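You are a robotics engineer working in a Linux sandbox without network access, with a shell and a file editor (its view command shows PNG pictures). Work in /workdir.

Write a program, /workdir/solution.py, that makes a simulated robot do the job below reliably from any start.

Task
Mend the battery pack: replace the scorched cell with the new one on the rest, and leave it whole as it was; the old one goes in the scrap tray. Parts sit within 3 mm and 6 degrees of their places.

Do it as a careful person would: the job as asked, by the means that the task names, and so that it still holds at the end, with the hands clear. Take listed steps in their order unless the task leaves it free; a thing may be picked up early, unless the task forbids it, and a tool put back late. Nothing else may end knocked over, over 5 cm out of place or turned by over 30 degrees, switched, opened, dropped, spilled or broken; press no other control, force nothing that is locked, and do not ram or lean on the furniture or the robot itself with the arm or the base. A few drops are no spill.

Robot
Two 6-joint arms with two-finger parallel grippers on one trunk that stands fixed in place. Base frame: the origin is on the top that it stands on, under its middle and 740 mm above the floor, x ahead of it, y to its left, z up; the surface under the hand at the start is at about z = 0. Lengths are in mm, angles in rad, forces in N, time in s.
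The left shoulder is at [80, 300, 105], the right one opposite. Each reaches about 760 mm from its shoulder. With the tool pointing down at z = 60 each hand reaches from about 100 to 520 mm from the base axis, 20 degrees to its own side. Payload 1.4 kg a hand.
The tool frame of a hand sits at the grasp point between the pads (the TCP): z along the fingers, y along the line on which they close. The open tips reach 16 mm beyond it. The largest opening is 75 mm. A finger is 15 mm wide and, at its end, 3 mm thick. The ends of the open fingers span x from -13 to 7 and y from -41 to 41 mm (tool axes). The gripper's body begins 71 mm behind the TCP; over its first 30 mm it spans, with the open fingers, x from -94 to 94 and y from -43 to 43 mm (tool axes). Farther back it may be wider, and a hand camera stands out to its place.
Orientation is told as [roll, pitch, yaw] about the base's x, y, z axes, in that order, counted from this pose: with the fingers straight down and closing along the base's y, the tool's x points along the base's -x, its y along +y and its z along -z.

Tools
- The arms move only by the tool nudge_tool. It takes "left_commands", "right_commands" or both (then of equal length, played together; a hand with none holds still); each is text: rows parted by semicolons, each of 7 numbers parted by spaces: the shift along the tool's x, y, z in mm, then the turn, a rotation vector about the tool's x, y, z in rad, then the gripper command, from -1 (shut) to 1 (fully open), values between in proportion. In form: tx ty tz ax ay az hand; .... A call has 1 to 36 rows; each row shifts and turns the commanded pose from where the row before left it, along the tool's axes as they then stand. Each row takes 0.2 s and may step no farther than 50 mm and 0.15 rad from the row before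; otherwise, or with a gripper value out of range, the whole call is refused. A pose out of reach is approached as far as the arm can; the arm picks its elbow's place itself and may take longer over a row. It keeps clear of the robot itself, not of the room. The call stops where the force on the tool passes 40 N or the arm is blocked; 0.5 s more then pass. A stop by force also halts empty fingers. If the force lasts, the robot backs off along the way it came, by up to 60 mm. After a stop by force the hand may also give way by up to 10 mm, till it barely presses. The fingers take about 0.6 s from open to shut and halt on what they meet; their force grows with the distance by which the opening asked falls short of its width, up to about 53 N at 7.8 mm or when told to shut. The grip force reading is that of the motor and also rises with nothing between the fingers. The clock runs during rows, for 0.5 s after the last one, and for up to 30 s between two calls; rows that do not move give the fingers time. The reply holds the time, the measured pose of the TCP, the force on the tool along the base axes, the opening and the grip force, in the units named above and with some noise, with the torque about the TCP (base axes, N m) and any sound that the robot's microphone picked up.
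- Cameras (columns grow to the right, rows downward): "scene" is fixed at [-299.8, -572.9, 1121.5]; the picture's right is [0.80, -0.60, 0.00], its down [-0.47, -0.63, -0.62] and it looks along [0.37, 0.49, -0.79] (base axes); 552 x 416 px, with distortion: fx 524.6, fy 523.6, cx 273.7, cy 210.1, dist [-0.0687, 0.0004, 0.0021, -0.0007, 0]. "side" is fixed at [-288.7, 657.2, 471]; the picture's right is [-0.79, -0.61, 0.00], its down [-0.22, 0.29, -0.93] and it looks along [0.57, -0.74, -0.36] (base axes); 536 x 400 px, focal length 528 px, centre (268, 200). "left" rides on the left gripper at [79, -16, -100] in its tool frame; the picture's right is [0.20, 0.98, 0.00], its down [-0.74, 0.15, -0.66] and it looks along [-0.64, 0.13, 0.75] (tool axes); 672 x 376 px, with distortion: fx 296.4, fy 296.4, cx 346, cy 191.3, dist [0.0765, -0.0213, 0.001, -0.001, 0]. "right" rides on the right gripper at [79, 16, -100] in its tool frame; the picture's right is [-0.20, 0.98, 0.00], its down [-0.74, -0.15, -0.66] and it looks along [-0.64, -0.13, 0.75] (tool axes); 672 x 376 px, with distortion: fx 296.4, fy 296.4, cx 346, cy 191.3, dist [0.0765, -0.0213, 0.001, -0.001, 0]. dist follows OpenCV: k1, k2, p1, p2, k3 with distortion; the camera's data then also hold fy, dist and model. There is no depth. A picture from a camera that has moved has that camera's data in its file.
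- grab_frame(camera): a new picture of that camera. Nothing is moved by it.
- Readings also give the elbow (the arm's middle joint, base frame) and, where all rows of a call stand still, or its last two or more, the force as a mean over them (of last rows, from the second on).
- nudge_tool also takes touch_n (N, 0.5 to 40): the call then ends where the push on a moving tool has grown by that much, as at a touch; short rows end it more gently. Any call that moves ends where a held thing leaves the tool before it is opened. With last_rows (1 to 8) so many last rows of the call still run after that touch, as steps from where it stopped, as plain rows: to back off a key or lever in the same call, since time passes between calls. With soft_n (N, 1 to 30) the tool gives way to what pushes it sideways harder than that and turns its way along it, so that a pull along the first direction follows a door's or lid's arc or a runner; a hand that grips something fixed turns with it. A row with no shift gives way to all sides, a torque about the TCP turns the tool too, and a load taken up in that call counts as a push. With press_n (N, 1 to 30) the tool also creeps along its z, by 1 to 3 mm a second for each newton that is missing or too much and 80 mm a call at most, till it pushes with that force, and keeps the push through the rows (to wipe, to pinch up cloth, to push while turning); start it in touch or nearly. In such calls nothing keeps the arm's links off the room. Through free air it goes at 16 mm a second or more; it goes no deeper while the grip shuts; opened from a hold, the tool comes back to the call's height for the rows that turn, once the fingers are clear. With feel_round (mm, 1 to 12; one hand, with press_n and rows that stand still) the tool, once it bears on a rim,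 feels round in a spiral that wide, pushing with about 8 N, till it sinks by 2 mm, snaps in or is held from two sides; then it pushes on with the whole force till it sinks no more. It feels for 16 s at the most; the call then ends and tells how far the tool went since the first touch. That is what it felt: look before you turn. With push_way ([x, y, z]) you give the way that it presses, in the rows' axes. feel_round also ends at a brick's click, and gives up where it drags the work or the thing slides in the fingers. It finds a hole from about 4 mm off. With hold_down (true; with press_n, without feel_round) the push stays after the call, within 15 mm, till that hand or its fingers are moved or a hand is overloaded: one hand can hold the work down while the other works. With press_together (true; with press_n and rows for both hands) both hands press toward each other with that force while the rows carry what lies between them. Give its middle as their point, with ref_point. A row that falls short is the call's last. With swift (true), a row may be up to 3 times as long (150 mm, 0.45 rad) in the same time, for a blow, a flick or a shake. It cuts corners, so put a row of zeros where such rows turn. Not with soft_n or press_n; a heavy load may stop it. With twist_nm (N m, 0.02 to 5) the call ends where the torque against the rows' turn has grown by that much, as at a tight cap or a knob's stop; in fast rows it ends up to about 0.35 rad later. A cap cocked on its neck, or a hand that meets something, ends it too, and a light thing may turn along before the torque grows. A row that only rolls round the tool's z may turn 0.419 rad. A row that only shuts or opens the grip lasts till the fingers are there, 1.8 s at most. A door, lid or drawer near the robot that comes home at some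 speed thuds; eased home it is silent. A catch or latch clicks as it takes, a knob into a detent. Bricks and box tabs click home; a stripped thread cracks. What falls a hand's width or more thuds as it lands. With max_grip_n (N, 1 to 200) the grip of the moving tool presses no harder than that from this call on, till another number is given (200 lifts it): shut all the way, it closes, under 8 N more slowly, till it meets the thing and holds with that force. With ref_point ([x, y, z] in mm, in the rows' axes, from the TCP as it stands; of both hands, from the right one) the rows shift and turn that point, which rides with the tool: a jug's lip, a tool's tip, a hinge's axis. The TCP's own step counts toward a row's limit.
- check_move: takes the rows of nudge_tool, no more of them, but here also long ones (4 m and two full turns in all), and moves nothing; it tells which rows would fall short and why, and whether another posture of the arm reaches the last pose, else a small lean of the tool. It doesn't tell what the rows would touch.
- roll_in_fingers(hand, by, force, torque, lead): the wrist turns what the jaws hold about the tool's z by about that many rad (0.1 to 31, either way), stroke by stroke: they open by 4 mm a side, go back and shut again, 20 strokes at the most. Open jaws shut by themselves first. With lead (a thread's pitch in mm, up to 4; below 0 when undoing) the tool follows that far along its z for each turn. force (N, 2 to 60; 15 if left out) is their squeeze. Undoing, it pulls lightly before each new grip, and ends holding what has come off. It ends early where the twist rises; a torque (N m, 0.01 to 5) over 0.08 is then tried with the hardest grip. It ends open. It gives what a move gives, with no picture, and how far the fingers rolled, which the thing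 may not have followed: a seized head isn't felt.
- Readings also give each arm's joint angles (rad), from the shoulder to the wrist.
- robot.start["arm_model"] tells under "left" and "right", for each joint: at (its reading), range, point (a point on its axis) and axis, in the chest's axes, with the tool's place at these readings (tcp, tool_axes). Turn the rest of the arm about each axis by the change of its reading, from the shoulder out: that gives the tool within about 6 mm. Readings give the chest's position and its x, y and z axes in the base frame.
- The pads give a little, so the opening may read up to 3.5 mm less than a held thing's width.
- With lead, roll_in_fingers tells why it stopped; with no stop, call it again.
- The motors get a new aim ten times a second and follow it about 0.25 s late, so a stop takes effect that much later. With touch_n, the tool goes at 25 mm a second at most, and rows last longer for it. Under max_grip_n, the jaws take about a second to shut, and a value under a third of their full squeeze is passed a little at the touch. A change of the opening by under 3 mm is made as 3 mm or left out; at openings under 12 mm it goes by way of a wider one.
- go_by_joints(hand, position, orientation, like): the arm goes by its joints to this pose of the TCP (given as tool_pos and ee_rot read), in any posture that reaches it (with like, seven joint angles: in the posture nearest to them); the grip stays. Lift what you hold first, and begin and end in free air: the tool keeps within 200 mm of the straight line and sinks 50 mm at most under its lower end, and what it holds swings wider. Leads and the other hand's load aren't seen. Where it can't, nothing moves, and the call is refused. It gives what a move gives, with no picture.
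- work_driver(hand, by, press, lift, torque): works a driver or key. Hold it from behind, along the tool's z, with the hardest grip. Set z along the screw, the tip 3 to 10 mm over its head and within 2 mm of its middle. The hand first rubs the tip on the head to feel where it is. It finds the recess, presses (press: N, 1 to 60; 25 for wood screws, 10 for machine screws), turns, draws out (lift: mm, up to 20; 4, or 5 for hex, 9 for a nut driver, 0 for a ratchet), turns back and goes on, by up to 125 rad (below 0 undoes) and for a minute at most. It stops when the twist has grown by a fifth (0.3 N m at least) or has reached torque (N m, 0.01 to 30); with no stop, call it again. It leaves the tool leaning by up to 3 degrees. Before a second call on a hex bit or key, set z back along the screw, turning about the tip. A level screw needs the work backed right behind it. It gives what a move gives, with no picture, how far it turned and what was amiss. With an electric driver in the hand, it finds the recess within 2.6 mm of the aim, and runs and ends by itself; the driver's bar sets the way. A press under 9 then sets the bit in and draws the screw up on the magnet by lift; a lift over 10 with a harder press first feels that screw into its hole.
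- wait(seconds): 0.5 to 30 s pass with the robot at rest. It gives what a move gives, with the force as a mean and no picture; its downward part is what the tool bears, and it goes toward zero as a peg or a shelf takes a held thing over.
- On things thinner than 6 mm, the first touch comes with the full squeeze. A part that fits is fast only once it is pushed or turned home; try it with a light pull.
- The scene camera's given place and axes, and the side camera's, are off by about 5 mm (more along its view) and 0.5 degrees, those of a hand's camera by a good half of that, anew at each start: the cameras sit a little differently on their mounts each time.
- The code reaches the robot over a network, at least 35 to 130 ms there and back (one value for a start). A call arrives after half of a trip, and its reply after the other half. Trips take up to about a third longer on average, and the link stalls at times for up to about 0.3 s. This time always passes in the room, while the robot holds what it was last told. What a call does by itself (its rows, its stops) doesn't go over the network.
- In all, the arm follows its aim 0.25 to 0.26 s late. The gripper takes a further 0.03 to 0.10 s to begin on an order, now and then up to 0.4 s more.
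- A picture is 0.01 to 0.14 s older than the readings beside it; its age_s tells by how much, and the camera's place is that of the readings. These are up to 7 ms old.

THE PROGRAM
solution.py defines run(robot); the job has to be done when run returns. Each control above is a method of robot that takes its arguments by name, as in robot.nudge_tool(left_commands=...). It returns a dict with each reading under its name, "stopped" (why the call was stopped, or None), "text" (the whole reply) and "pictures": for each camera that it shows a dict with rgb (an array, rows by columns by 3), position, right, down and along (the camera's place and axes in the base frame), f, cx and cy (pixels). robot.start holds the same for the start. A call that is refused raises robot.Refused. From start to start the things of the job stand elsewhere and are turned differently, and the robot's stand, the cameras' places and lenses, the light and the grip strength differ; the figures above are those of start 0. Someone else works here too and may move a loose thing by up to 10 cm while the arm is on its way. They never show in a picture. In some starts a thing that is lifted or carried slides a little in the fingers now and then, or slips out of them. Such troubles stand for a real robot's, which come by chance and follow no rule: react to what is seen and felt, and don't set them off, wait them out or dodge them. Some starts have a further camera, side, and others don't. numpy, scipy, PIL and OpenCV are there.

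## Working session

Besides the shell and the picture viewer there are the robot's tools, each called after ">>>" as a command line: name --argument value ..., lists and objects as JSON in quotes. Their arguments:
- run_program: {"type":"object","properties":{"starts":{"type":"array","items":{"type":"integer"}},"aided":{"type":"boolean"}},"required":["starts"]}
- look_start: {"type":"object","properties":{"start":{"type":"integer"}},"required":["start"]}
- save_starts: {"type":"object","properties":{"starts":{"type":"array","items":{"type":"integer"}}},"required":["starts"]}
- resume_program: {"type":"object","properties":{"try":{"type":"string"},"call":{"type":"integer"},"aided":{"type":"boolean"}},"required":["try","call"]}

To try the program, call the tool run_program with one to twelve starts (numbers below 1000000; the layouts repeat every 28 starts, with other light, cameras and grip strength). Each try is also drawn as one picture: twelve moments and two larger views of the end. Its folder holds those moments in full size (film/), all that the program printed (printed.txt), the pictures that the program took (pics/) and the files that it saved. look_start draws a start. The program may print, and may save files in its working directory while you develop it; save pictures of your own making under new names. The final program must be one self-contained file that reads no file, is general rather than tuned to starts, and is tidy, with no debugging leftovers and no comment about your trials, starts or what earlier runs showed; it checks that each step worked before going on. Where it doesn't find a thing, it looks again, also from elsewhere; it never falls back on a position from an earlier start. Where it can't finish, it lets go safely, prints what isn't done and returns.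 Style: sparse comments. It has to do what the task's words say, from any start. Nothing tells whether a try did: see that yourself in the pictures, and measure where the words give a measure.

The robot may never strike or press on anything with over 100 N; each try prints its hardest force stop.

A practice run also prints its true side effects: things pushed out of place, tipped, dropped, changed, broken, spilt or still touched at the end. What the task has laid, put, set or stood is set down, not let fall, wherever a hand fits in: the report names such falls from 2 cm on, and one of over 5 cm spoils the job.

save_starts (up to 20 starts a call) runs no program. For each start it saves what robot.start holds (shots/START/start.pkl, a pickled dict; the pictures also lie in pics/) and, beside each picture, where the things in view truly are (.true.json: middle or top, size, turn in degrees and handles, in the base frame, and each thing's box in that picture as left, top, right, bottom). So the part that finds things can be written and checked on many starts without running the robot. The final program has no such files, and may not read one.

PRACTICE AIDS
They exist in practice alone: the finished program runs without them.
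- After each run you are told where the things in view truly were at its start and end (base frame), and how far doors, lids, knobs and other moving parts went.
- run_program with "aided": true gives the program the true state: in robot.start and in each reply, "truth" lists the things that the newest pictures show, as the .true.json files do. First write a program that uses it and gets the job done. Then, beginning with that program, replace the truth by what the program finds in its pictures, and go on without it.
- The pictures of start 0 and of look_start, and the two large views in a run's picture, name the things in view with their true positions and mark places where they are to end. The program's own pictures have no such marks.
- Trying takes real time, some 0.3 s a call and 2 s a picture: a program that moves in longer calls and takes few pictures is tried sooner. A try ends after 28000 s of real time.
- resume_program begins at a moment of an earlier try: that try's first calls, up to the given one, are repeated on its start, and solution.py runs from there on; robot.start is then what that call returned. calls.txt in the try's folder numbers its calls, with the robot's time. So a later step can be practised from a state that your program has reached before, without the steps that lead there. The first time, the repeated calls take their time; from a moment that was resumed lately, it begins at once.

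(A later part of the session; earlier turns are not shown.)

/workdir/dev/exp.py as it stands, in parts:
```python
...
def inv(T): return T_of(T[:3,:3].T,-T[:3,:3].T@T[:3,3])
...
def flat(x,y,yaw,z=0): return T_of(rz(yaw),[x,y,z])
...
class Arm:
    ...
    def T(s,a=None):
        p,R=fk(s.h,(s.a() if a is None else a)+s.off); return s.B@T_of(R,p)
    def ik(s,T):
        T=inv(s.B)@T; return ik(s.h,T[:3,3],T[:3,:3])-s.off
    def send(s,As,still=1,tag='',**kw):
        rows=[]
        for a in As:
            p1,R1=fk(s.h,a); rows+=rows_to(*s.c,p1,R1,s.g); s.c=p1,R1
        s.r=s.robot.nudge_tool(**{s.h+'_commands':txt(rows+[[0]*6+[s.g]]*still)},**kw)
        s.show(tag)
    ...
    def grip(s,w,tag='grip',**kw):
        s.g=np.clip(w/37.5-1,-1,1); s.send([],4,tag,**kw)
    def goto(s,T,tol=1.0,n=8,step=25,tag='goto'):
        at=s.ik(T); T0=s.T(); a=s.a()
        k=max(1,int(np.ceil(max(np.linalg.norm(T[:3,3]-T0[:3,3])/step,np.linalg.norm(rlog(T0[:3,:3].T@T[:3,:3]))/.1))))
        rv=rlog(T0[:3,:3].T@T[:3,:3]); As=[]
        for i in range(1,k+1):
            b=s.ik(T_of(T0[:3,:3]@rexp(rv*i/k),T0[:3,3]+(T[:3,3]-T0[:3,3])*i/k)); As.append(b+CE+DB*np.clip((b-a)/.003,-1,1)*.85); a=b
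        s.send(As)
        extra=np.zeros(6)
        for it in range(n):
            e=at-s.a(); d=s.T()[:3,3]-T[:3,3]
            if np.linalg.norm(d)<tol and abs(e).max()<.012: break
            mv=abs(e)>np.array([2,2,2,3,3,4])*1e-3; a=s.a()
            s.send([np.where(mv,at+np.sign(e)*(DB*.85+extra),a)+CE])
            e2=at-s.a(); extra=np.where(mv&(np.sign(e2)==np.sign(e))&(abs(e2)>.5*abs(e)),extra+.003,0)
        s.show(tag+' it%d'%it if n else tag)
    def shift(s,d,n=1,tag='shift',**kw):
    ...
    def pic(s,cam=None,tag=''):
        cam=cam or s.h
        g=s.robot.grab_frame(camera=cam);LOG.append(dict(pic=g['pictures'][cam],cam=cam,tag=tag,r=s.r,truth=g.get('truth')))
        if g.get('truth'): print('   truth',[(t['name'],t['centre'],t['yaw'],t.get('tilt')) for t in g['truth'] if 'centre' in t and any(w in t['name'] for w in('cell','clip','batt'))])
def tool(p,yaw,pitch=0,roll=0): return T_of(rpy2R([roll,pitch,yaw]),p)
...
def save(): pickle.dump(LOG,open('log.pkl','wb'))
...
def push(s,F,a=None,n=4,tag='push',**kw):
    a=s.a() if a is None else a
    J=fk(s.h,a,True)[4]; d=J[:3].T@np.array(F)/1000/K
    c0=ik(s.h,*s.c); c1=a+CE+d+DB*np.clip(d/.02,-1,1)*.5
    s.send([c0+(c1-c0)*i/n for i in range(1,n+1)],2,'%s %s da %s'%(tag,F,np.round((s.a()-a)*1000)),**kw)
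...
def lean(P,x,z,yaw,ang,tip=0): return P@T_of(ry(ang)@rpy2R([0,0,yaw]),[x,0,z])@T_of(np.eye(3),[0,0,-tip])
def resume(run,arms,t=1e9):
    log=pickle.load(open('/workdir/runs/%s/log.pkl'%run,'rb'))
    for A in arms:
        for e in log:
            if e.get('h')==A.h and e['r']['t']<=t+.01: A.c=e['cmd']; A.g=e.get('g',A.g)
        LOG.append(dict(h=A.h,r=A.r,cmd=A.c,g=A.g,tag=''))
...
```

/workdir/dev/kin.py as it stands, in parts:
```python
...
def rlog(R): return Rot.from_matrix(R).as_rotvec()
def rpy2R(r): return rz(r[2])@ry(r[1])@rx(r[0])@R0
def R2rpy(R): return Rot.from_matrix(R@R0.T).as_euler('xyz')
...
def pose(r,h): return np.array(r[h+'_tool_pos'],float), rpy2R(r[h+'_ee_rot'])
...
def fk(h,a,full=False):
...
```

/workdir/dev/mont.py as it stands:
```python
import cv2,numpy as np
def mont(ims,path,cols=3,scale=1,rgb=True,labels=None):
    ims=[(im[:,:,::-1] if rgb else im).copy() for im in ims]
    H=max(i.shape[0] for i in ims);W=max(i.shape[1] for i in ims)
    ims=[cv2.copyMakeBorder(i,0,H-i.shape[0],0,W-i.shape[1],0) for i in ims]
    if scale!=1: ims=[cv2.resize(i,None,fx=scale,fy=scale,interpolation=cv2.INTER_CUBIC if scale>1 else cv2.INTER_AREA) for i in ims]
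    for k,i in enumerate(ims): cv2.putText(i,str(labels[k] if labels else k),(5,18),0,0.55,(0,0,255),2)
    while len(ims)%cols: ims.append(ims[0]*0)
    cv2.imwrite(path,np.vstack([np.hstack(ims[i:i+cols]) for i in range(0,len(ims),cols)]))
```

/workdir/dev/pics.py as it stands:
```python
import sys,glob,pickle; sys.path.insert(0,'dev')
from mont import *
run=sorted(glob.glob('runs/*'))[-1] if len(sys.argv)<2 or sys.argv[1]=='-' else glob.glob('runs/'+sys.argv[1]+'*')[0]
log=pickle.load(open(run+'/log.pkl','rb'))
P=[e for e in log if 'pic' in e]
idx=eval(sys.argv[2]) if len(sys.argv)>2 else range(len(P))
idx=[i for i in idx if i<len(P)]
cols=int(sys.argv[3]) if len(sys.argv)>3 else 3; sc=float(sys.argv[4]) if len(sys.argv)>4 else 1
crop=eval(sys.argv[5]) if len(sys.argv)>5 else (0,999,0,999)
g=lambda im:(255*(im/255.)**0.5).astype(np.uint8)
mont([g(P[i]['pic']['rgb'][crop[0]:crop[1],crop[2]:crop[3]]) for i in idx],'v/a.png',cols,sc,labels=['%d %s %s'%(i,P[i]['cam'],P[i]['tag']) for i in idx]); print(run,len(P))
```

View /workdir/v/a.png

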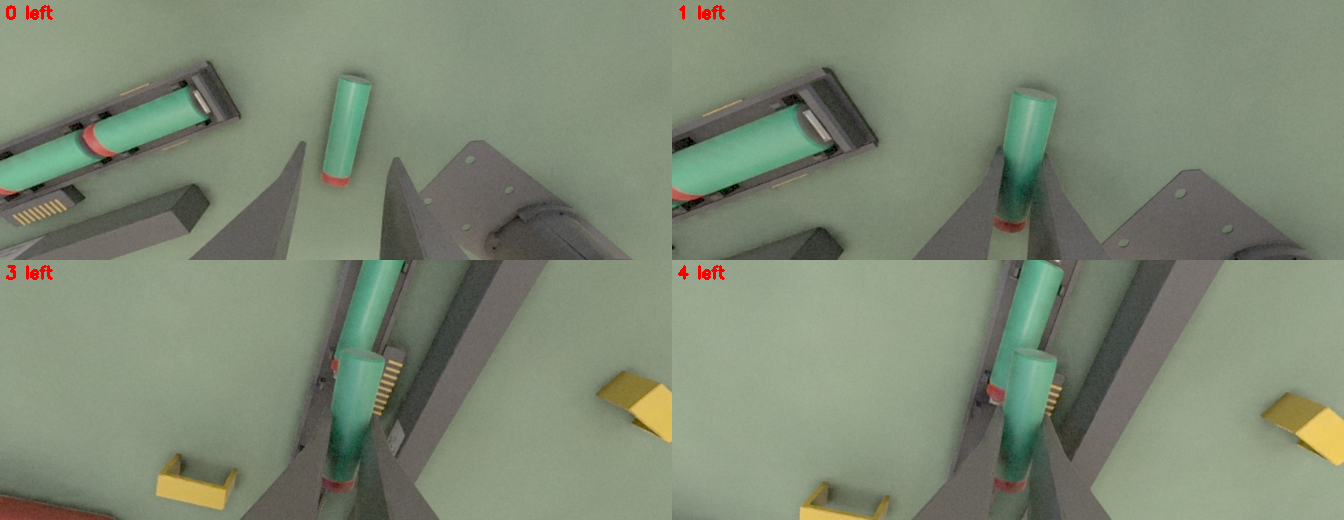

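```bash
cd /workdir; grep " 283\.[0-9]" runs/015_start1/calls.txt; cat > dev/e9.py <<'E'
def run(robot):
    L,R=Arm(robot,'left'),Arm(robot,'right')
    resume('015_start1',(L,R),283.1)
    P=flat(217,-20.5,np.radians(-33)); d=np.radians
    try:
        R.goto(tool([300,-380,150],0),n=0)
        L.goto(lean(P,34.5,70,0,0.2),n=0)
        L.goto(lean(P,34.5,24,0,0.2,16),.5,n=6);L.pic()
        L.goto(lean(P,34.5,14,0,0.2,16),.5,n=0,step=3);L.pic()
        a=L.a()
        for f in (4,8,14,20,26): L.push([0,0,-f],a,2)
        L.pic()
    finally: save()
E
cat dev/kin.py dev/exp.py dev/e9.py > solution.py; sed -i "s/t.get('tilt')) for/t.get('tilt'),t.get('foot_top_z')) for/" dev/exp.py
python3 - <<'E'
import pickle,sys; sys.path.insert(0,'dev')
from kin import *
np.set_printoptions(precision=1,suppress=True)
X=[];Y=[]
for run in ('010','011','012','013'):
  for e in pickle.load(open(f'runs/{run}_start1/log.pkl','rb')):
    if 'cmd' in e:
        h=e['h'];r=e['r'];a=ik(h,*pose(r,h));c=ik(h,*e['cmd']);J=fk(h,a,True)[4]
        X.append(c-a);Y.append(J[:3].T@np.array(r[h+'_force'])/1000+J[3:].T@np.array(r[h+'_wrist_torque']))
X=np.array(X);Y=np.array(Y)
for j in range(6):
    A=np.c_[Y[:,j],np.ones(len(Y))];s=np.linalg.lstsq(A,X[:,j],rcond=None)[0];print(j,1/s[0],s[1]*1e3,np.std(X[:,j]-A@s)*1e3)
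E
```

```text
186 283.1 s nudge_tool
187 283.1 s grab_frame
0 -87.8240234355231 -1.6332468107487697 5.372941693335717
1 -86.86798864826766 1.4780344752756713 22.191521182986232
2 -69.4679871507987 -4.8621523647511795 10.74715960439981
3 -221.1095350854937 -3.7959802752333367 34.76548676210094
4 -13.36927816337387 -1.6462916224335389 19.59579377543201
5 -14.206469404446487 -4.939837207696915 12.939752900927896
```

```bash
cd /workdir; python3 - <<'E'
import pickle,sys; sys.path.insert(0,'dev')
from kin import *
np.set_printoptions(precision=1,suppress=True)
X=[];Y=[];H=[]
for run in ('008','010','011','012','013'):
  for e in pickle.load(open(f'runs/{run}_start1/log.pkl','rb')):
    if 'cmd' in e and e['tag']:
        h=e['h'];r=e['r'];a=ik(h,*pose(r,h));c=ik(h,*e['cmd']);J=fk(h,a,True)[4]
        X.append(c-a);Y.append(J[:3].T@np.array(r[h+'_force'])/1000+J[3:].T@np.array(r[h+'_wrist_torque']));H.append(h)
X=np.array(X);Y=np.array(Y)
for j in range(6):
    A=np.c_[Y[:,j],np.ones(len(Y))];s=np.linalg.lstsq(A,X[:,j],rcond=None)[0];print(j,1/s[0],s[1]*1e3,np.std(X[:,j]-A@s)*1e3,np.median(abs(X[:,j]+Y[:,j]/[80,80,80,10,10,10][j]))*1e3)
for i in range(0,len(X),7): print(H[i],X[i]*1e3,-Y[i]/[80,80,80,10,10,10]*1e3)
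E
```

```text
0 -91.78940554859989 -1.2487095042518446 5.025023841409515 3.3253417999780073
1 -75.61987607076306 0.4787154749778565 20.313668461716045 15.079743753052506
2 -73.03166929340281 -4.378498515406707 10.610326631892015 7.736598399666908
3 -30.992044192622732 4.665893164305954 43.72361418574481 36.292012445598615
4 -11.43388789169731 -1.2448898510011435 18.381343462439567 11.65284061123775
5 -11.769789354517242 -4.160093304198466 12.472749348109362 7.998708349564222
right [  3.5 -22.    5.   25.6  -5.6  13.1] [  1.    1.   16.7 119.2  -1.3   2.7]
left [  4.9  19.7  15.3 -20.8 -19.6  13. ] [  0.8   6.1   9.   27.7 -11.1   0.3]
right [  0.5 -59.  -35.  100.3 101.1  -1.2] [  3.1 -48.4 -18.2 157.  114.4 -17.1]
right [  -0.8  111.8   61.  -195.8 -206.9  -69.8] [  -6.2  101.    50.5 -242.3 -215.   -53.7]
right [  1.8  -0.7   5.1 -19.2 -12.5   3.4] [ -0.1  11.7   6.9 -13.1 -13.5   2.6]
left [  9.4  12.8 -26.1  17.4 -17.3  11.6] [  2.5  -0.5  -7.4 -27.2  12.    6.9]
right [ -1.2 -34.  -19.6   8.7  31.9  -1.8] [ -3.  -12.2 -10.    6.   17.8   5.3]
right [ -5.7 -32.1  18.1 -20.9  -9.2 -10.6] [  1.6   6.5  20.5 108.3 -20.4 -25.2]
right [ -6.7  20.2 -29.1  24.8  28.9 -13. ] [ -9.1  -7.7 -21.4 -91.8 -27.6 -12.5]
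left [ -6.2  34.1 -40.1  33.   25.4 -22.7] [  -5.4   -8.3  -21.3 -123.9   18.7   18.6]
left [  1.1  32.5 -38.1  23.9 -11.7  12.6] [  10.6   -9.3  -23.6 -117.8   20.9   27. ]
right [  0.3 -25.4 -16.1  13.8  22.5  -1.3] [ -0.2 -13.   -5.5  37.6  25.7  -4.9]
```

>>> resume_program --try "runs/015_start1" --call 187 --aided true

```text
start 1: the program ran to its end; ended at 304 s after 18 calls; force stops 0; side effects: pack shell is still touched; picture: runs/016_start1/film.png
truly, at the start (base frame, mm): battery shell middle [221.0, -15.0, 8.0], turned -35.0 degrees; cell middle [72.0, 129.0, 9.0], turned 25.0 degrees; battery lid middle [217.0, -20.0, 15.0], turned -35.0 degrees; lid clip middle [132.0, 39.0, 15.0], turned -35.0 degrees; lid clip middle [303.0, -79.0, 15.0], turned -35.0 degrees; scrap tray top [286.0, -288.0, 4.0], turned -125.0 degrees; scrap tray middle [286.0, -288.0, 14.0], turned -125.0 degrees; rest middle [270.0, 260.0, 7.0], turned -90.0 degrees; leaflet middle [523.0, -34.0, 133.0], turned -89.0 degrees; orange keycap middle [231.0, 522.0, 12.0], turned -90.0 degrees; switch plate middle [350.0, 580.0, 16.0], turned -90.0 degrees; thumb nut middle [290.0, 580.0, 12.0], turned 0.0 degrees; keycap board middle [265.0, 580.0, 7.0], turned -90.0 degrees; red keycap middle [173.0, 522.0, 12.0], turned -90.0 degrees; purple keycap middle [231.0, 580.0, 12.0], turned -90.0 degrees; blue keycap middle [173.0, 580.0, 12.0], turned -90.0 degrees
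truly, at the end (base frame, mm): battery shell middle [221.0, -15.0, 8.0], turned -33.0 degrees; cell middle [130.0, 36.0, 12.0], turned -33.0 degrees; cell middle [188.0, -2.0, 12.0], turned -33.0 degrees; cell middle [71.0, 126.0, 9.0], turned 26.0 degrees; cell middle [304.0, -77.0, 12.0], turned -33.0 degrees; battery lid middle [289.0, -6.0, 17.0], turned -34.0 degrees; lid clip middle [283.0, 151.0, 13.0], turned -47.0 degrees; lid clip middle [262.0, -135.0, 13.0], turned -35.0 degrees; scorched cell middle [283.0, -282.0, 13.0], turned -35.0 degrees; scrap tray top [286.0, -288.0, 4.0], turned -125.0 degrees; scrap tray middle [286.0, -288.0, 14.0], turned -125.0 degrees; leaflet middle [524.0, -34.0, 133.0], turned -89.0 degrees; rest middle [270.0, 260.0, 7.0], turned -90.0 degrees
4 right goto t 285.8 None tcp [ 297.7 -373.9  140.5] cmd-read [ 2.8 -9.  10. ] F [-4.0, 1.1, -2.7] w 74.8 0.1 []
6 left goto t 288.8 None tcp [243.4 -37.1  60.9] cmd-read [ 3.5 -0.9  7.3] F [-4.9, 7.1, -2.0] w 0.0 45.4 []
14 left goto it5 t 295.8 None tcp [247.2 -39.2  33.5] cmd-read [ 4.7 -2.5 21.8] F [-1.4, 0.8, -1.4] w 0.0 45.5 []
   truth [('battery shell', [221.0, -15.0, 8.0], -33.0, 0), ('cell', [130.0, 36.0, 12.0], -33.0, 0), ('cell', [188.0, -2.0, 12.0], -33.0, 0), ('cell', [71.0, 126.0, 9.0], 26.0, 0), ('cell', [304.0, -77.0, 12.0], -33.0, 0), ('battery lid', [289.0, -6.0, 17.0], -34.0, 90), ('lid clip', [262.0, -135.0, 13.0], -35.0, 0), ('scorched cell', [283.0, -282.0, 13.0], -35.0, 17)]
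17 left goto t 297.1 None tcp [246.2 -39.4  23.9] cmd-read [ 2.7 -1.3  0.1] F [-0.5, 0.2, 1.4] w 0.0 45.1 []
   truth [('battery shell', [221.0, -15.0, 8.0], -33.0, 0), ('cell', [130.0, 36.0, 12.0], -33.0, 0), ('cell', [188.0, -2.0, 12.0], -33.0, 0), ('cell', [71.0, 126.0, 9.0], 26.0, 0), ('cell', [304.0, -77.0, 12.0], -33.0, 0), ('battery lid', [289.0, -6.0, 17.0], -34.0, 90), ('lid clip', [262.0, -135.0, 13.0], -35.0, 0), ('scorched cell', [283.0, -282.0, 13.0], -35.0, 17)]
19 left push [0, 0, -4] da [0. 0. 0. 0. 0. 0.] t 298.6 None tcp [246.4 -39.   16.8] cmd-read [ 5.2 -0.7 -8. ] F [-1.0, 1.4, 5.2] w 0.0 45.7 []
20 left push [0, 0, -8] da [ -0.   4.  21. -25.   3.   2.] t 299.9 None tcp [246.6 -39.5  15.9] cmd-read [  8.1   0.8 -19.5] F [1.0, -1.4, 9.8] w 0.0 45.2 []
21 left push [0, 0, -14] da [ -1.   5.  22. -30.   5.   0.] t 301.3 None tcp [247.  -39.6  14.8] cmd-read [ 12.7   1.  -35.1] F [2.7, -3.0, 17.9] w 0.0 45.3 []
22 left push [0, 0, -20] da [ -1.   6.  23. -33.   6.   1.] t 302.7 None tcp [247.6 -39.6  13.7] cmd-read [ 17.1   1.4 -50.3] F [1.4, -3.0, 22.0] w 0.0 45.2 []
23 left push [0, 0, -26] da [ -1.   9.  23. -35.   8.   0.] t 304.1 None tcp [247.7 -39.2  12.3] cmd-read [ 21.6   2.2 -65.5] F [-1.9, 1.6, 27.3] w 0.0 45.0 []
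   truth [('battery shell', [221.0, -15.0, 8.0], -33.0, 0), ('cell', [130.0, 36.0, 12.0], -33.0, 0), ('cell', [188.0, -2.0, 12.0], -33.0, 0), ('cell', [71.0, 126.0, 9.0], 26.0, 0), ('cell', [304.0, -77.0, 12.0], -33.0, 0), ('battery lid', [289.0, -6.0, 17.0], -34.0, 90), ('lid clip', [262.0, -135.0, 13.0], -35.0, 0), ('scorched cell', [283.0, -282.0, 13.0], -35.0, 17)]
```

```bash
cd /workdir; python3 dev/pics.py - "[0,1,2]" 3 1.3 "(0,260,180,520)"
```

```text
runs/016_start1 3
```

View /workdir/v/a.png

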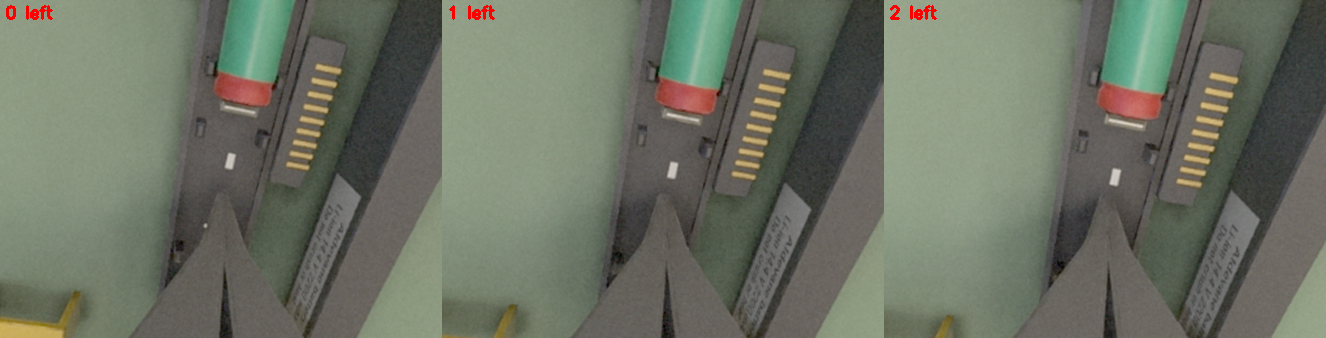

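```bash
cd /workdir; python3 - <<'E'
import pickle,sys; sys.path.insert(0,'dev')
from kin import *
log=pickle.load(open('runs/016_start1/log.pkl','rb'))
for e in log[:6]:
    r=e['r'];print(e['h'],e['cmd'][0].round(1),e['g'],r['t'],r['stopped'],r['left_tool_pos'],r['left_gripper_width'],r['left_grasp_force'],[l for l in r['text'].split('\n') if not l.startswith(('left_','right_','chest','t:'))])
log=pickle.load(open('runs/015_start1/log.pkl','rb'))
for e in log[10:19]:
    if 'cmd' in e: r=e['r'];print(e['h'],e['cmd'][0].round(1),e['g'],r['t'],r['stopped'],r['left_tool_pos'],r['left_gripper_width'],r['left_grasp_force'])
E
sed -n '183,192p' runs/016_start1/calls.txt; sed -n '183,192p' runs/015_start1/calls.txt
```

```text
left [ 64.4 115.6  85.3] -1.0 283.4 None [62.7, 117.9, 78.0] 0.0 46.3 ['taken']
right [ 302.6 -207.5  140.6] 1.0 283.4 None [62.7, 117.9, 78.0] 0.0 46.3 ['taken']
right [ 301.4 -378.4  157.6] 1.0 285.8 None [62.9, 117.5, 77.8] 0.0 45.9 ["right joints allow a turn about the tool's z of: [2.443, -1.745]"]
right [ 301.4 -378.4  157.6] 1.0 285.8 None [62.9, 117.5, 77.8] 0.0 45.9 ["right joints allow a turn about the tool's z of: [2.443, -1.745]"]
left [237.8 -47.9  71.9] -1.0 288.8 None [234.3, -47.0, 64.6] 0.0 45.4 ["left joints allow a turn about the tool's z of: [2.618, -1.571]"]
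left [237.8 -47.9  71.9] -1.0 288.8 None [234.3, -47.0, 64.6] 0.0 45.4 ["left joints allow a turn about the tool's z of: [2.618, -1.571]"]
left [ 66.1 120.9  22.9] 0.06666666666666665 279.6 None [65.2, 119.4, 28.0] 39.8 0.1
left [ 66.1 120.9  22.9] 0.06666666666666665 279.6 None [65.2, 119.4, 28.0] 39.8 0.1
left [ 66.1 120.9  22.9] -1.0 281.2 None [65.8, 118.7, 28.1] 16.7 59.2
left [ 64.4 115.6  85.3] -1.0 283.1 None [62.7, 117.9, 77.2] 16.7 59.2
left [ 64.4 115.6  85.3] -1.0 283.1 None [62.7, 117.9, 77.2] 16.7 59.2
left [237.8 -47.9  71.9] -1.0 285.7 None [216.6, -32.1, 75.5] 16.7 59.1
left [237.8 -47.9  71.9] -1.0 285.7 None [216.6, -32.1, 75.5] 16.7 59.1
183 279.6 s nudge_tool
184 281.2 s nudge_tool
185 281.2 s grab_frame
186 283.3 s nudge_tool
187 283.4 s grab_frame
188 285.8 s nudge_tool
189 288.8 s nudge_tool
190 289.8 s nudge_tool
191 290.8 s nudge_tool
192 291.8 s nudge_tool
183 279.6 s nudge_tool
184 281.2 s nudge_tool
185 281.2 s grab_frame
186 283.1 s nudge_tool
187 283.1 s grab_frame
188 285.7 s nudge_tool
189 285.9 s grab_frame
190 286.9 s nudge_tool
191 287.9 s nudge_tool
192 288.9 s nudge_tool
```

```bash
cd /workdir; cat > dev/e9.py <<'E'
def sync(A,p):
    r=A.robot.go_by_joints(hand=A.h,position=p,orientation=[0,0,0]); A.r=r; A.c=(np.array(p,float),rpy2R([0,0,0]))
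def run(robot):
    L,R=Arm(robot,'left'),Arm(robot,'right')
    resume('016_start1',(L,R),285.8)
    P=flat(217,-20.5,np.radians(-33)); d=np.radians
    try:
        sync(L,[130,130,100]);L.grip(40)
        C=flat(71,126,d(26))
        for k in range(3):
            L.goto(lean(C,0,35,0,0.2,16),n=3,step=10)
            L.goto(lean(C,0,4.5,0,0.2,16),2,n=2,step=6);L.grip(0)
            L.goto(lean(C,0,50,0,0.2),n=0,step=10)
            if L.r['left_gripper_width']>10: break
            L.grip(40)
        L.goto(lean(P,34.5,55,0,0.2),n=0)
        L.goto(lean(P,34.5,24,0,0.2,16),.5,n=6);L.pic()
        L.goto(lean(P,34.5,14,0,0.2,16),.5,n=0,step=3);L.pic()
        a=L.a()
        for f in (4,8,14,20,26): L.push([0,0,-f],a,2)
        L.pic()
    finally: save()
E
cat dev/kin.py dev/exp.py dev/e9.py > solution.py; sed -i "s/any(w in t\['name'\] for w in('cell','clip','batt'))/any(w in t['name'] for w in('cell','clip','batt')) and (t['centre'][2]>13.5 or 'shell' in t['name'] or abs(t['centre'][0]-246)<9)/" solution.py
```

```text
(no output)
```

>>> resume_program --try "runs/016_start1" --call 188 --aided true

```text
start 1: the program ran to its end; ended at 318 s after 26 calls; force stops 0; side effects: pack cell2 is still touched; picture: runs/017_start1/film.png
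truly, at the start (base frame, mm): battery shell middle [221.0, -15.0, 8.0], turned -35.0 degrees; cell middle [72.0, 129.0, 9.0], turned 25.0 degrees; battery lid middle [217.0, -20.0, 15.0], turned -35.0 degrees; lid clip middle [132.0, 39.0, 15.0], turned -35.0 degrees; lid clip middle [303.0, -79.0, 15.0], turned -35.0 degrees; scrap tray top [286.0, -288.0, 4.0], turned -125.0 degrees; scrap tray middle [286.0, -288.0, 14.0], turned -125.0 degrees; rest middle [270.0, 260.0, 7.0], turned -90.0 degrees; leaflet middle [523.0, -34.0, 133.0], turned -89.0 degrees; orange keycap middle [231.0, 522.0, 12.0], turned -90.0 degrees; switch plate middle [350.0, 580.0, 16.0], turned -90.0 degrees; thumb nut middle [290.0, 580.0, 12.0], turned 0.0 degrees; keycap board middle [265.0, 580.0, 7.0], turned -90.0 degrees; red keycap middle [173.0, 522.0, 12.0], turned -90.0 degrees; purple keycap middle [231.0, 580.0, 12.0], turned -90.0 degrees; blue keycap middle [173.0, 580.0, 12.0], turned -90.0 degrees
truly, at the end (base frame, mm): battery shell middle [221.0, -15.0, 8.0], turned -33.0 degrees; cell middle [130.0, 36.0, 12.0], turned -33.0 degrees; cell middle [188.0, -2.0, 12.0], turned -33.0 degrees; cell middle [247.0, -39.0, 12.0], turned -33.0 degrees; cell middle [304.0, -77.0, 12.0], turned -33.0 degrees; battery lid middle [291.0, -6.0, 17.0], turned -34.0 degrees; lid clip middle [283.0, 151.0, 13.0], turned -47.0 degrees; lid clip middle [262.0, -135.0, 13.0], turned -35.0 degrees; scorched cell middle [283.0, -282.0, 13.0], turned -35.0 degrees; scrap tray top [286.0, -288.0, 4.0], turned -125.0 degrees; scrap tray middle [286.0, -288.0, 14.0], turned -125.0 degrees; leaflet middle [524.0, -34.0, 133.0], turned -89.0 degrees; rest middle [270.0, 260.0, 7.0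], turned -90.0 degrees
3 left grip t 288.6 None tcp [135.7 140.   93.3] cmd-read [4.1 2.1 2.1] F [-2.1, 1.4, -1.7] w 40.1 0.1 []
8 left goto it2 t 294.1 None tcp [ 73.6 127.8  49.9] cmd-read [ 1.3 -0.2 -1.4] F [-1.4, 0.6, -0.1] w 40.1 0.0 []
10 left goto it0 t 295.9 None tcp [ 73.4 128.4  20.3] cmd-read [-0.8  1.3 -5.8] F [-1.6, -1.1, 2.7] w 40.1 0.0 []
11 left grip t 297.5 None tcp [ 73.5 128.   20.1] cmd-read [-0.9  1.8 -5.7] F [-0.5, 0.2, 5.7] w 16.7 58.5 []
13 left goto t 299.1 None tcp [ 71.4 126.8  49.3] cmd-read [ 0.2 -3.7  8. ] F [1.1, 1.5, -2.9] w 16.7 59.8 []
15 left goto t 302.1 None tcp [247.1 -40.7  55.4] cmd-read [-0.5  2.3 -2.4] F [-4.2, 6.8, -2.7] w 16.7 58.4 []
23 left goto it5 t 309.1 None tcp [248.5 -40.9  39.9] cmd-read [-2.4  2.5 -1.2] F [2.9, -2.5, 0.9] w 16.7 58.6 []
   truth [('battery shell', [221.0, -15.0, 8.0], -33.0, 0, [0.0, 16.0]), ('cell', [246.0, -40.0, 28.0], -33.0, 1, [19.0, 38.0]), ('battery lid', [291.0, -6.0, 17.0], -34.0, 90, [0.0, 34.0])]
26 left goto t 310.8 None tcp [249.  -41.1  31.7] cmd-read [-0.3  0.7 -7.5] F [0.9, -2.5, 2.2] w 16.7 59.2 []
   truth [('battery shell', [221.0, -15.0, 8.0], -33.0, 0, [0.0, 16.0]), ('cell', [246.0, -40.0, 21.0], -33.0, 1, [12.0, 30.0]), ('battery lid', [291.0, -6.0, 17.0], -34.0, 90, [0.0, 34.0])]
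28 left push [0, 0, -4] da [0. 0. 0. 0. 0. 0.] t 312.2 None tcp [249.8 -41.3  30.7] cmd-read [  4.7  -0.3 -14. ] F [1.2, -1.2, 2.5] w 16.7 59.0 []
29 left push [0, 0, -8] da [-0. -1.  4. -6.  4. -1.] t 313.6 None tcp [250.9 -41.   28.6] cmd-read [  6.7   0.5 -24.3] F [0.2, -0.3, 6.5] w 16.7 58.8 []
30 left push [0, 0, -14] da [  2.   3.   6. -11.   5.   1.] t 315.0 None tcp [251.2 -40.8  22.5] cmd-read [ 11.5   0.5 -35. ] F [0.6, -2.6, 11.4] w 16.7 59.1 []
31 left push [0, 0, -20] da [  0.   9.  20. -29.  12.   0.] t 316.4 None tcp [251.5 -40.5  19.3] cmd-read [ 16.    1.  -48.5] F [-0.8, 0.5, 16.9] w 16.7 58.9 []
32 left push [0, 0, -26] da [ -0.  15.  23. -34.  15.   1.] t 317.8 None tcp [250.9 -40.8  18.2] cmd-read [ 21.2   2.6 -63.8] F [-1.7, -0.1, 21.2] w 16.7 59.0 []
   truth [('battery shell', [221.0, -15.0, 8.0], -33.0, 0, [0.0, 16.0]), ('cell', [247.0, -39.0, 12.0], -33.0, 0, [3.0, 21.0]), ('battery lid', [291.0, -6.0, 17.0], -34.0, 90, [0.0, 34.0])]
```

```bash
cd /workdir; python3 dev/pics.py - "[0,1,2]" 3 1.3 "(0,260,180,520)"
```

```text
runs/017_start1 3
```

View /workdir/v/a.png

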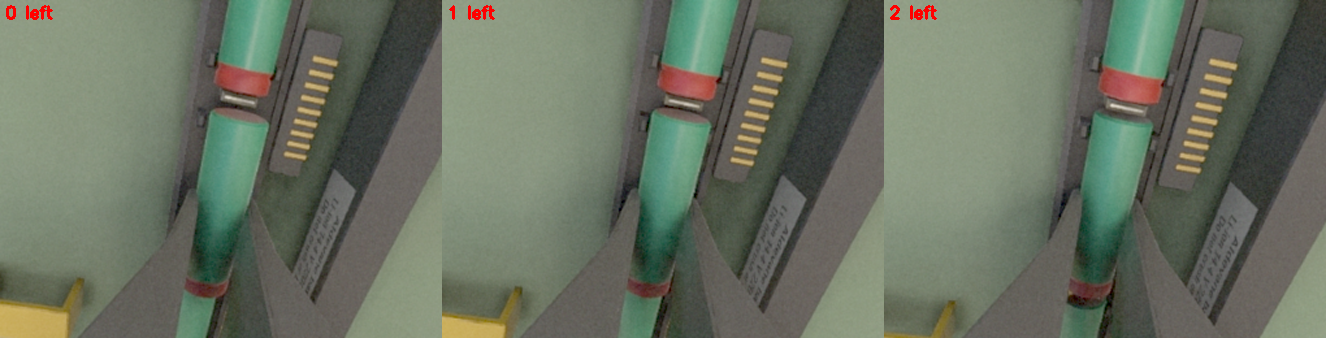

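```bash
cd /workdir; cat > dev/e10.py <<'E'
def run(robot):
    L,R=Arm(robot,'left'),Arm(robot,'right')
    R.g=-1;L.g=1
    resume('010_start1',(L,R),113.5)
    T0=R.T(); P=flat(217.5,-21,np.radians(-33))
    def at(x,y,yaw,z): return P@flat(x,y,np.radians(yaw),z)@inv(P)@T0
    def rel(tag):
        e=inv(P)@R.T()@inv(T0)@P; print('REL',tag,e[:3,3],np.degrees(rlog(e[:3,:3])),R.r['right_force'],R.r['right_gripper_width'])
    try:
        for o in [(0,0,0),(0,1.5,0),(0,-2.5,0),(2,0,0),(-3,0,0),(0,0,1),(0,0,0)]:
            R.goto(at(0,0,0,18),n=0,step=5,tag='')
            R.goto(at(*o,15),.4,n=6,tag='');rel(str(o))
            R.goto(at(*o,8),n=0,step=3,tag='');rel('  8')
            R.goto(at(*o,-1),n=0,step=3,tag='');rel('  -1')
            R.pic()
    finally: save()
E
cat dev/kin.py dev/exp.py dev/e10.py > solution.py; sed -i "s/any(w in t\['name'\] for w in('cell','clip','batt'))/'batt' in t['name']/; s/tag+' it%d'%it if n else tag/tag+' it%d'%it if n and tag else tag/" solution.py; grep " 113.5" runs/010_start1/calls.txt
```

```text
68 113.5 s nudge_tool
```

>>> resume_program --try "runs/010_start1" --call 68 --aided true

```text
start 1: the program ran to its end; ended at 188 s after 71 calls; force stops 0; side effects: pack lid is still touched; picture: runs/018_start1/film.png
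truly, at the start (base frame, mm): battery shell middle [221.0, -15.0, 8.0], turned -35.0 degrees; cell middle [72.0, 129.0, 9.0], turned 25.0 degrees; battery lid middle [217.0, -20.0, 15.0], turned -35.0 degrees; lid clip middle [132.0, 39.0, 15.0], turned -35.0 degrees; lid clip middle [303.0, -79.0, 15.0], turned -35.0 degrees; scrap tray top [286.0, -288.0, 4.0], turned -125.0 degrees; scrap tray middle [286.0, -288.0, 14.0], turned -125.0 degrees; rest middle [270.0, 260.0, 7.0], turned -90.0 degrees; leaflet middle [523.0, -34.0, 133.0], turned -89.0 degrees; orange keycap middle [231.0, 522.0, 12.0], turned -90.0 degrees; switch plate middle [350.0, 580.0, 16.0], turned -90.0 degrees; thumb nut middle [290.0, 580.0, 12.0], turned 0.0 degrees; keycap board middle [265.0, 580.0, 7.0], turned -90.0 degrees; red keycap middle [173.0, 522.0, 12.0], turned -90.0 degrees; purple keycap middle [231.0, 580.0, 12.0], turned -90.0 degrees; blue keycap middle [173.0, 580.0, 12.0], turned -90.0 degrees
truly, at the end (base frame, mm): battery shell middle [221.0, -16.0, 8.0], turned -33.0 degrees; cell middle [72.0, 129.0, 9.0], turned 25.0 degrees; battery lid middle [216.0, -23.0, 22.0], turned -34.0 degrees; lid clip middle [210.0, 84.0, 13.0], turned -35.0 degrees; lid clip middle [262.0, -135.0, 13.0], turned -35.0 degrees; scrap tray top [286.0, -288.0, 4.0], turned -125.0 degrees; rest middle [270.0, 260.0, 7.0], turned -90.0 degrees; scrap tray middle [286.0, -288.0, 14.0], turned -125.0 degrees; leaflet middle [523.0, -34.0, 133.0], turned -89.0 degrees; red keycap middle [173.0, 522.0, 12.0], turned -90.0 degrees; orange keycap middle [231.0, 522.0, 12.0], turned -90.0 degrees; blue keycap middle [173.0, 580.0, 12.0], turned -90.0 degrees; purple keycap middle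 [231.0, 580.0, 12.0], turned -90.0 degrees; keycap board middle [265.0, 580.0, 7.0], turned -90.0 degrees; thumb nut middle [290.0, 580.0, 12.0], turned 0.0 degrees; switch plate middle [350.0, 580.0, 16.0], turned -90.0 degrees
REL (0, 0, 0) [-0.1 -1.2 13.9] [-0.3 -0.   0.1] [-0.5, -1.0, -1.2] 33.3
REL   8 [ 0.2 -0.3  9. ] [ 0.1 -0.1  0.1] [0.8, 0.9, 1.7] 33.3
REL   -1 [ 0.4 -0.4  2.7] [-0.  -0.1  0.2] [0.8, 0.8, 6.6] 33.3
   truth [('battery shell', [221.0, -16.0, 8.0], -33.0, 0, [0.0, 16.0]), ('battery lid', [218.0, -21.0, 18.0], -33.0, 0, [9.0, 28.0])]
REL (0, 1.5, 0) [-0.3  1.  14.6] [-0.1 -0.1 -0.1] [-2.1, -3.2, -0.8] 33.3
REL   8 [0.3 1.4 9.4] [ 0.3 -0.1 -0.2] [0.0, 0.7, 1.7] 33.3
REL   -1 [-0.   0.7  4.4] [ 0.5 -0.1  0.3] [0.8, 0.4, 8.2] 33.3
   truth [('battery shell', [221.0, -16.0, 8.0], -33.0, 0, [0.0, 16.0]), ('battery lid', [218.0, -20.0, 20.0], -34.0, 2, [6.0, 34.0])]
REL (0, -2.5, 0) [ 0.7 -3.  14.5] [-0.2 -0.  -0.2] [1.0, 1.3, 0.2] 33.3
REL   8 [-0.3 -2.7  9.5] [ 0.2 -0.   0. ] [0.2, 0.0, 4.7] 33.0
REL   -1 [-0.3 -2.8  7.6] [ 0.3 -0.   0.2] [1.7, 1.0, 11.6] 33.0
   truth [('battery shell', [221.0, -16.0, 8.0], -33.0, 0, [0.0, 16.0]), ('battery lid', [216.0, -23.0, 22.0], -34.0, 1, [11.0, 34.0])]
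REL (2, 0, 0) [ 2.  -0.  15.2] [ 0.1  0.  -0.1] [0.1, 0.2, -0.7] 33.0
REL   8 [ 1.3 -0.9 10.3] [ 0.1 -0.   0. ] [-0.8, -0.3, 2.4] 33.0
REL   -1 [ 1.2 -1.   9.4] [ 0.1 -0.   0. ] [0.7, 0.5, 12.0] 33.0
   truth [('battery shell', [221.0, -16.0, 8.0], -33.0, 0, [0.0, 16.0]), ('battery lid', [218.0, -22.0, 24.0], -35.0, 0, [15.0, 34.0])]
REL (-3, 0, 0) [-2.7 -0.3 14.9] [-0.1  0.1 -0.1] [-0.6, 0.3, 0.4] 33.0
REL   8 [-2.9 -0.1  9.7] [ 0.1 -0.1 -0.1] [1.2, 0.3, 3.6] 33.0
REL   -1 [-3.   0.2  9.6] [ 0.1 -0.  -0.1] [1.9, 0.6, 11.9] 33.0
   truth [('battery shell', [221.0, -16.0, 8.0], -33.0, 0, [0.0, 16.0]), ('battery lid', [216.0, -20.0, 24.0], -35.0, 0, [15.0, 34.0])]
REL (0, 0, 1) [-0.8 -0.4 15.3] [-0.   0.   0.9] [0.2, -0.1, 0.1] 33.0
REL   8 [-0.3 -0.2  8.9] [ 0.1 -0.1  1. ] [0.3, -0.2, 1.5] 33.0
REL   -1 [ 0.2 -0.   3.9] [ 0.1 -0.2  1.2] [-0.1, -1.8, 7.0] 33.0
   truth [('battery shell', [221.0, -16.0, 8.0], -33.0, 0, [0.0, 16.0]), ('battery lid', [217.0, -21.0, 18.0], -33.0, 0, [8.0, 29.0])]
REL (0, 0, 0) [ 0.1  0.1 14.8] [-0.  -0.1 -0. ] [0.7, 1.8, 1.9] 33.0
REL   8 [-0.6 -2.3  9.6] [-0.3 -0.1  0.1] [0.8, 0.1, 2.0] 33.0
REL   -1 [-0.6 -2.5  7.8] [-0.2 -0.2  0.1] [0.3, -0.8, 10.7] 33.0
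   truth [('battery shell', [221.0, -16.0, 8.0], -33.0, 0, [0.0, 16.0]), ('battery lid', [216.0, -23.0, 22.0], -34.0, 1, [11.0, 34.0])]
```

```bash
cd /workdir; head -c 2000 runs/018_start1/printed.txt | cut -c1-200
```

```text
REL (0, 0, 0) [-0.1 -1.2 13.9] [-0.3 -0.   0.1] [-0.5, -1.0, -1.2] 33.3
REL   8 [ 0.2 -0.3  9. ] [ 0.1 -0.1  0.1] [0.8, 0.9, 1.7] 33.3
REL   -1 [ 0.4 -0.4  2.7] [-0.  -0.1  0.2] [0.8, 0.8, 6.6] 33.3
   truth [('battery shell', [221.0, -16.0, 8.0], -33.0, 0, [0.0, 16.0]), ('battery lid', [218.0, -21.0, 18.0], -33.0, 0, [9.0, 28.0])]
REL (0, 1.5, 0) [-0.3  1.  14.6] [-0.1 -0.1 -0.1] [-2.1, -3.2, -0.8] 33.3
REL   8 [0.3 1.4 9.4] [ 0.3 -0.1 -0.2] [0.0, 0.7, 1.7] 33.3
REL   -1 [-0.   0.7  4.4] [ 0.5 -0.1  0.3] [0.8, 0.4, 8.2] 33.3
   truth [('battery shell', [221.0, -16.0, 8.0], -33.0, 0, [0.0, 16.0]), ('battery lid', [218.0, -20.0, 20.0], -34.0, 2, [6.0, 34.0])]
REL (0, -2.5, 0) [ 0.7 -3.  14.5] [-0.2 -0.  -0.2] [1.0, 1.3, 0.2] 33.3
REL   8 [-0.3 -2.7  9.5] [ 0.2 -0.   0. ] [0.2, 0.0, 4.7] 33.0
REL   -1 [-0.3 -2.8  7.6] [ 0.3 -0.   0.2] [1.7, 1.0, 11.6] 33.0
   truth [('battery shell', [221.0, -16.0, 8.0], -33.0, 0, [0.0, 16.0]), ('battery lid', [216.0, -23.0, 22.0], -34.0, 1, [11.0, 34.0])]
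REL (2, 0, 0) [ 2.  -0.  15.2] [ 0.1  0.  -0.1] [0.1, 0.2, -0.7] 33.0
REL   8 [ 1.3 -0.9 10.3] [ 0.1 -0.   0. ] [-0.8, -0.3, 2.4] 33.0
REL   -1 [ 1.2 -1.   9.4] [ 0.1 -0.   0. ] [0.7, 0.5, 12.0] 33.0
   truth [('battery shell', [221.0, -16.0, 8.0], -33.0, 0, [0.0, 16.0]), ('battery lid', [218.0, -22.0, 24.0], -35.0, 0, [15.0, 34.0])]
REL (-3, 0, 0) [-2.7 -0.3 14.9] [-0.1  0.1 -0.1] [-0.6, 0.3, 0.4] 33.0
REL   8 [-2.9 -0.1  9.7] [ 0.1 -0.1 -0.1] [1.2, 0.3, 3.6] 33.0
REL   -1 [-3.   0.2  9.6] [ 0.1 -0.  -0.1] [1.9, 0.6, 11.9] 33.0
   truth [('battery shell', [221.0, -16.0, 8.0], -33.0, 0, [0.0, 16.0]), ('battery lid', [216.0, -20.0, 24.0], -35.0, 0, [15.0, 34.0])]
REL (0, 0, 1) [-0.8 -0.4 15.3] [-0.   0.   0.9] [0.2, -0.1, 0.1] 33.0
REL   8 [-0.3 -0.2  8.9] [ 0.1 -0.1  1. ] [0.3, -0.2, 1.5] 33.0
REL   -1 [ 0.2 -0.   3.9] [ 0.1 -0.2  1.2] [-0.1, -1.8, 7.0] 33.0
   truth [('battery shell', [221.0, -16.0, 8.0], -33.0, 0, [0.0, 16.0]), ('battery lid', [217.0, -21.0, 18.0], -33.0, 0, [8.0,
```

```bash
cd /workdir; cat > dev/e11.py <<'E'
def sync(A,T):
    p,Rr=fk(A.h,A.ik(T)); r=A.robot.go_by_joints(hand=A.h,position=list(p),orientation=list(R2rpy(Rr))); A.r=r; A.c=(p,Rr)
def run(robot):
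    L,R=Arm(robot,'left'),Arm(robot,'right')
    R.g=-1;L.g=1
    resume('010_start1',(L,R),113.5)
    T0=R.T(); P=flat(217.5,-21,np.radians(-33))
    def at(x,y,yaw,z): return P@flat(x,y,np.radians(yaw),z)@inv(P)@T0
    def rel(tag):
        e=inv(P)@R.T()@inv(T0)@P; print('REL',tag,e[:3,3],np.degrees(rlog(e[:3,:3])),R.r['right_force'],R.r['right_gripper_width'])
    try:
        R.goto(at(0,0,0,18),n=0,step=5,tag='')
        R.goto(at(2,-2,0,13),.6,n=3,tag='');rel('')
        R.send([],4,'feel',press_n=4,feel_round=5);rel('');R.pic()
        R.grip(50)
        R.r=robot.nudge_tool(right_commands='0 0 -20 0 0 0 .33;0 0 -20 0 0 0 .33'); R.pic()
        sync(R,lean(P,70,70,0,0))
        R.goto(lean(P,80,18,0,0),2,n=2,step=10);R.grip(0);R.pic();R.grip(50);R.pic()
        R.goto(lean(P,80,60,0,0),n=0);R.grip(60)
        C=flat(262,-135,np.radians(-35))
        R.goto(lean(C,0,60,0,0),n=0)
        R.goto(lean(C,0,24,0,0),1.5,n=3,step=10);R.grip(0);R.pic()
        R.goto(lean(C,0,55,0,0),n=0,step=10)
        R.goto(lean(P@flat(0,2,0),104,53,0,0),.6,n=5);R.pic()
        R.goto(lean(P@flat(0,2,0),104,46,0,0),n=0,step=3)
        a=R.a()
        for f in (3,6,10,14,18,22,26): 
            R.push([0,0,-f],a,2); print(inv(P)@R.T()[:,3])
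        R.pic()
    finally: save()
E
cat dev/kin.py dev/exp.py dev/e11.py > solution.py; sed -i "s/any(w in t\['name'\] for w in('cell','clip','batt'))/('batt' in t['name'] or 'clip' in t['name'] and t['centre'][1]<0)/; s/tag+' it%d'%it if n else tag/tag+' it%d'%it if n and tag else tag/" solution.py
```

```text
(no output)
```

>>> resume_program --try "runs/010_start1" --call 68 --aided true

```text
start 1: the program ran to its end; ended at 176 s after 42 calls; force stops 0; side effects: pack clip1 is still touched; picture: runs/019_start1/film.png
truly, at the start (base frame, mm): battery shell middle [221.0, -15.0, 8.0], turned -35.0 degrees; cell middle [72.0, 129.0, 9.0], turned 25.0 degrees; battery lid middle [217.0, -20.0, 15.0], turned -35.0 degrees; lid clip middle [132.0, 39.0, 15.0], turned -35.0 degrees; lid clip middle [303.0, -79.0, 15.0], turned -35.0 degrees; scrap tray top [286.0, -288.0, 4.0], turned -125.0 degrees; scrap tray middle [286.0, -288.0, 14.0], turned -125.0 degrees; rest middle [270.0, 260.0, 7.0], turned -90.0 degrees; leaflet middle [523.0, -34.0, 133.0], turned -89.0 degrees; orange keycap middle [231.0, 522.0, 12.0], turned -90.0 degrees; switch plate middle [350.0, 580.0, 16.0], turned -90.0 degrees; thumb nut middle [290.0, 580.0, 12.0], turned 0.0 degrees; keycap board middle [265.0, 580.0, 7.0], turned -90.0 degrees; red keycap middle [173.0, 522.0, 12.0], turned -90.0 degrees; purple keycap middle [231.0, 580.0, 12.0], turned -90.0 degrees; blue keycap middle [173.0, 580.0, 12.0], turned -90.0 degrees
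truly, at the end (base frame, mm): battery shell middle [221.0, -15.0, 8.0], turned -33.0 degrees; cell middle [72.0, 129.0, 9.0], turned 25.0 degrees; battery lid middle [217.0, -21.0, 15.0], turned -33.0 degrees; lid clip middle [210.0, 84.0, 13.0], turned -35.0 degrees; lid clip middle [311.0, -82.0, 15.0], turned -33.0 degrees; scrap tray top [286.0, -288.0, 4.0], turned -125.0 degrees; rest middle [270.0, 260.0, 7.0], turned -90.0 degrees; scrap tray middle [286.0, -288.0, 14.0], turned -125.0 degrees; leaflet middle [523.0, -34.0, 133.0], turned -89.0 degrees; red keycap middle [173.0, 522.0, 12.0], turned -90.0 degrees; orange keycap middle [231.0, 522.0, 12.0], turned -90.0 degrees; blue keycap middle [173.0, 580.0, 12.0], turned -90.0 degrees; purple keycap middle [231.0, 580.0, 12.0], turned -90.0 degrees; keycap board middle [265.0, 580.0, 7.0], turned -90.0 degrees; thumb nut middle [290.0, 580.0, 12.0], turned 0.0 degrees; switch plate middle [350.0, 580.0, 16.0], turned -90.0 degrees
md-read [ 1.6 -2.5  1.4] F [3.0, 2.6, 0.5] w 60.2 0.0 []
29 right goto it1 t 154.7 None tcp [ 261.  -134.6   23.8] cmd-read [ 3.3  1.2 -4. ] F [-2.2, -0.2, 0.8] w 60.2 0.1 []
30 right grip t 156.3 None tcp [ 261.4 -134.4   23.8] cmd-read [ 2.9  1.1 -3.9] F [-1.6, -1.2, 2.2] w 40.1 59.0 []
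   truth [('battery shell', [221.0, -15.0, 8.0], -33.0, 0, [0.0, 16.0]), ('battery lid', [217.0, -21.0, 17.0], -33.0, 5, [6.0, 27.0]), ('lid clip', [262.0, -136.0, 13.0], -35.0, 0, [0.0, 26.0])]
33 right goto t 157.9 None tcp [ 261.2 -134.8   53.7] cmd-read [ 3.2  0.5 10.6] F [-0.1, -0.2, -2.4] w 40.1 58.9 []
40 right goto it4 t 164.3 None tcp [307.  -76.4  53.2] cmd-read [-1.2 -0.6 -6.4] F [-0.5, -0.1, 0.6] w 40.1 58.6 []
   truth [('battery shell', [221.0, -15.0, 8.0], -33.0, 0, [0.0, 16.0]), ('battery lid', [217.0, -21.0, 17.0], -33.0, 5, [6.0, 27.0]), ('lid clip', [309.0, -78.0, 41.0], -33.0, 1, [28.0, 54.0])]
43 right goto t 165.8 None tcp [304.8 -77.4  46.6] cmd-read [-0.7  1.5 -8. ] F [0.8, 0.4, 1.9] w 40.1 59.2 []
44 right push [0, 0, -3] da [0. 0. 0. 0. 0. 0.] t 167.2 None tcp [305.  -78.   46.2] cmd-read [ 1.3 -2.1 -7.3] F [0.8, 0.5, 1.5] w 40.1 58.9 []
[104.4  -0.1  46.2   1. ]
45 right push [0, 0, -6] da [-0.  0.  1. -1. -3. -0.] t 168.6 None tcp [306.4 -79.   41.4] cmd-read [  0.7  -3.7 -10.7] F [0.0, -0.6, 2.2] w 40.1 59.3 []
[106.2  -0.2  41.4   1. ]
46 right push [0, 0, -10] da [ -1.   6.  12. -18. -11.  -1.] t 170.0 None tcp [308.1 -79.9  32. ] cmd-read [-0.9 -6.1 -9.7] F [0.7, 0.3, 2.5] w 40.1 59.1 []
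[108.   -0.1  32.    1. ]
47 right push [0, 0, -14] da [ -1.  23.  25. -42. -22.   0.] t 171.4 None tcp [310.3 -81.   26.5] cmd-read [ -2.3  -7.6 -11.9] F [1.1, 0.0, 5.2] w 40.1 58.8 []
[110.6   0.2  26.5   1. ]
48 right push [0, 0, -18] da [ -0.  31.  34. -62. -35.   1.] t 172.8 None tcp [310.8 -81.6  26.4] cmd-read [ -2.4 -10.2 -19.2] F [0.6, -0.3, 7.9] w 40.1 59.3 []
[111.3   0.   26.4   1. ]
49 right push [0, 0, -22] da [ -2.  32.  33. -61. -36.   0.] t 174.1 None tcp [310.6 -81.3  26.2] cmd-read [ -2.  -13.6 -26.5] F [-0.5, -0.2, 12.0] w 40.1 59.2 []
[110.9   0.2  26.2   1. ]
50 right push [0, 0, -26] da [ -0.  32.  34. -62. -38.   2.] t 175.5 None tcp [311.  -81.2  26.1] cmd-read [ -2.6 -17.  -34. ] F [-0.7, -0.7, 16.0] w 40.1 58.6 []
[111.2   0.5  26.1   1. ]
   truth [('battery shell', [221.0, -15.0, 8.0], -33.0, 0, [0.0, 16.0]), ('battery lid', [217.0, -21.0, 15.0], -33.0, 1, [6.0, 25.0]), ('lid clip', [311.0, -82.0, 15.0], -33.0, 2, [2.0, 28.0])]
```

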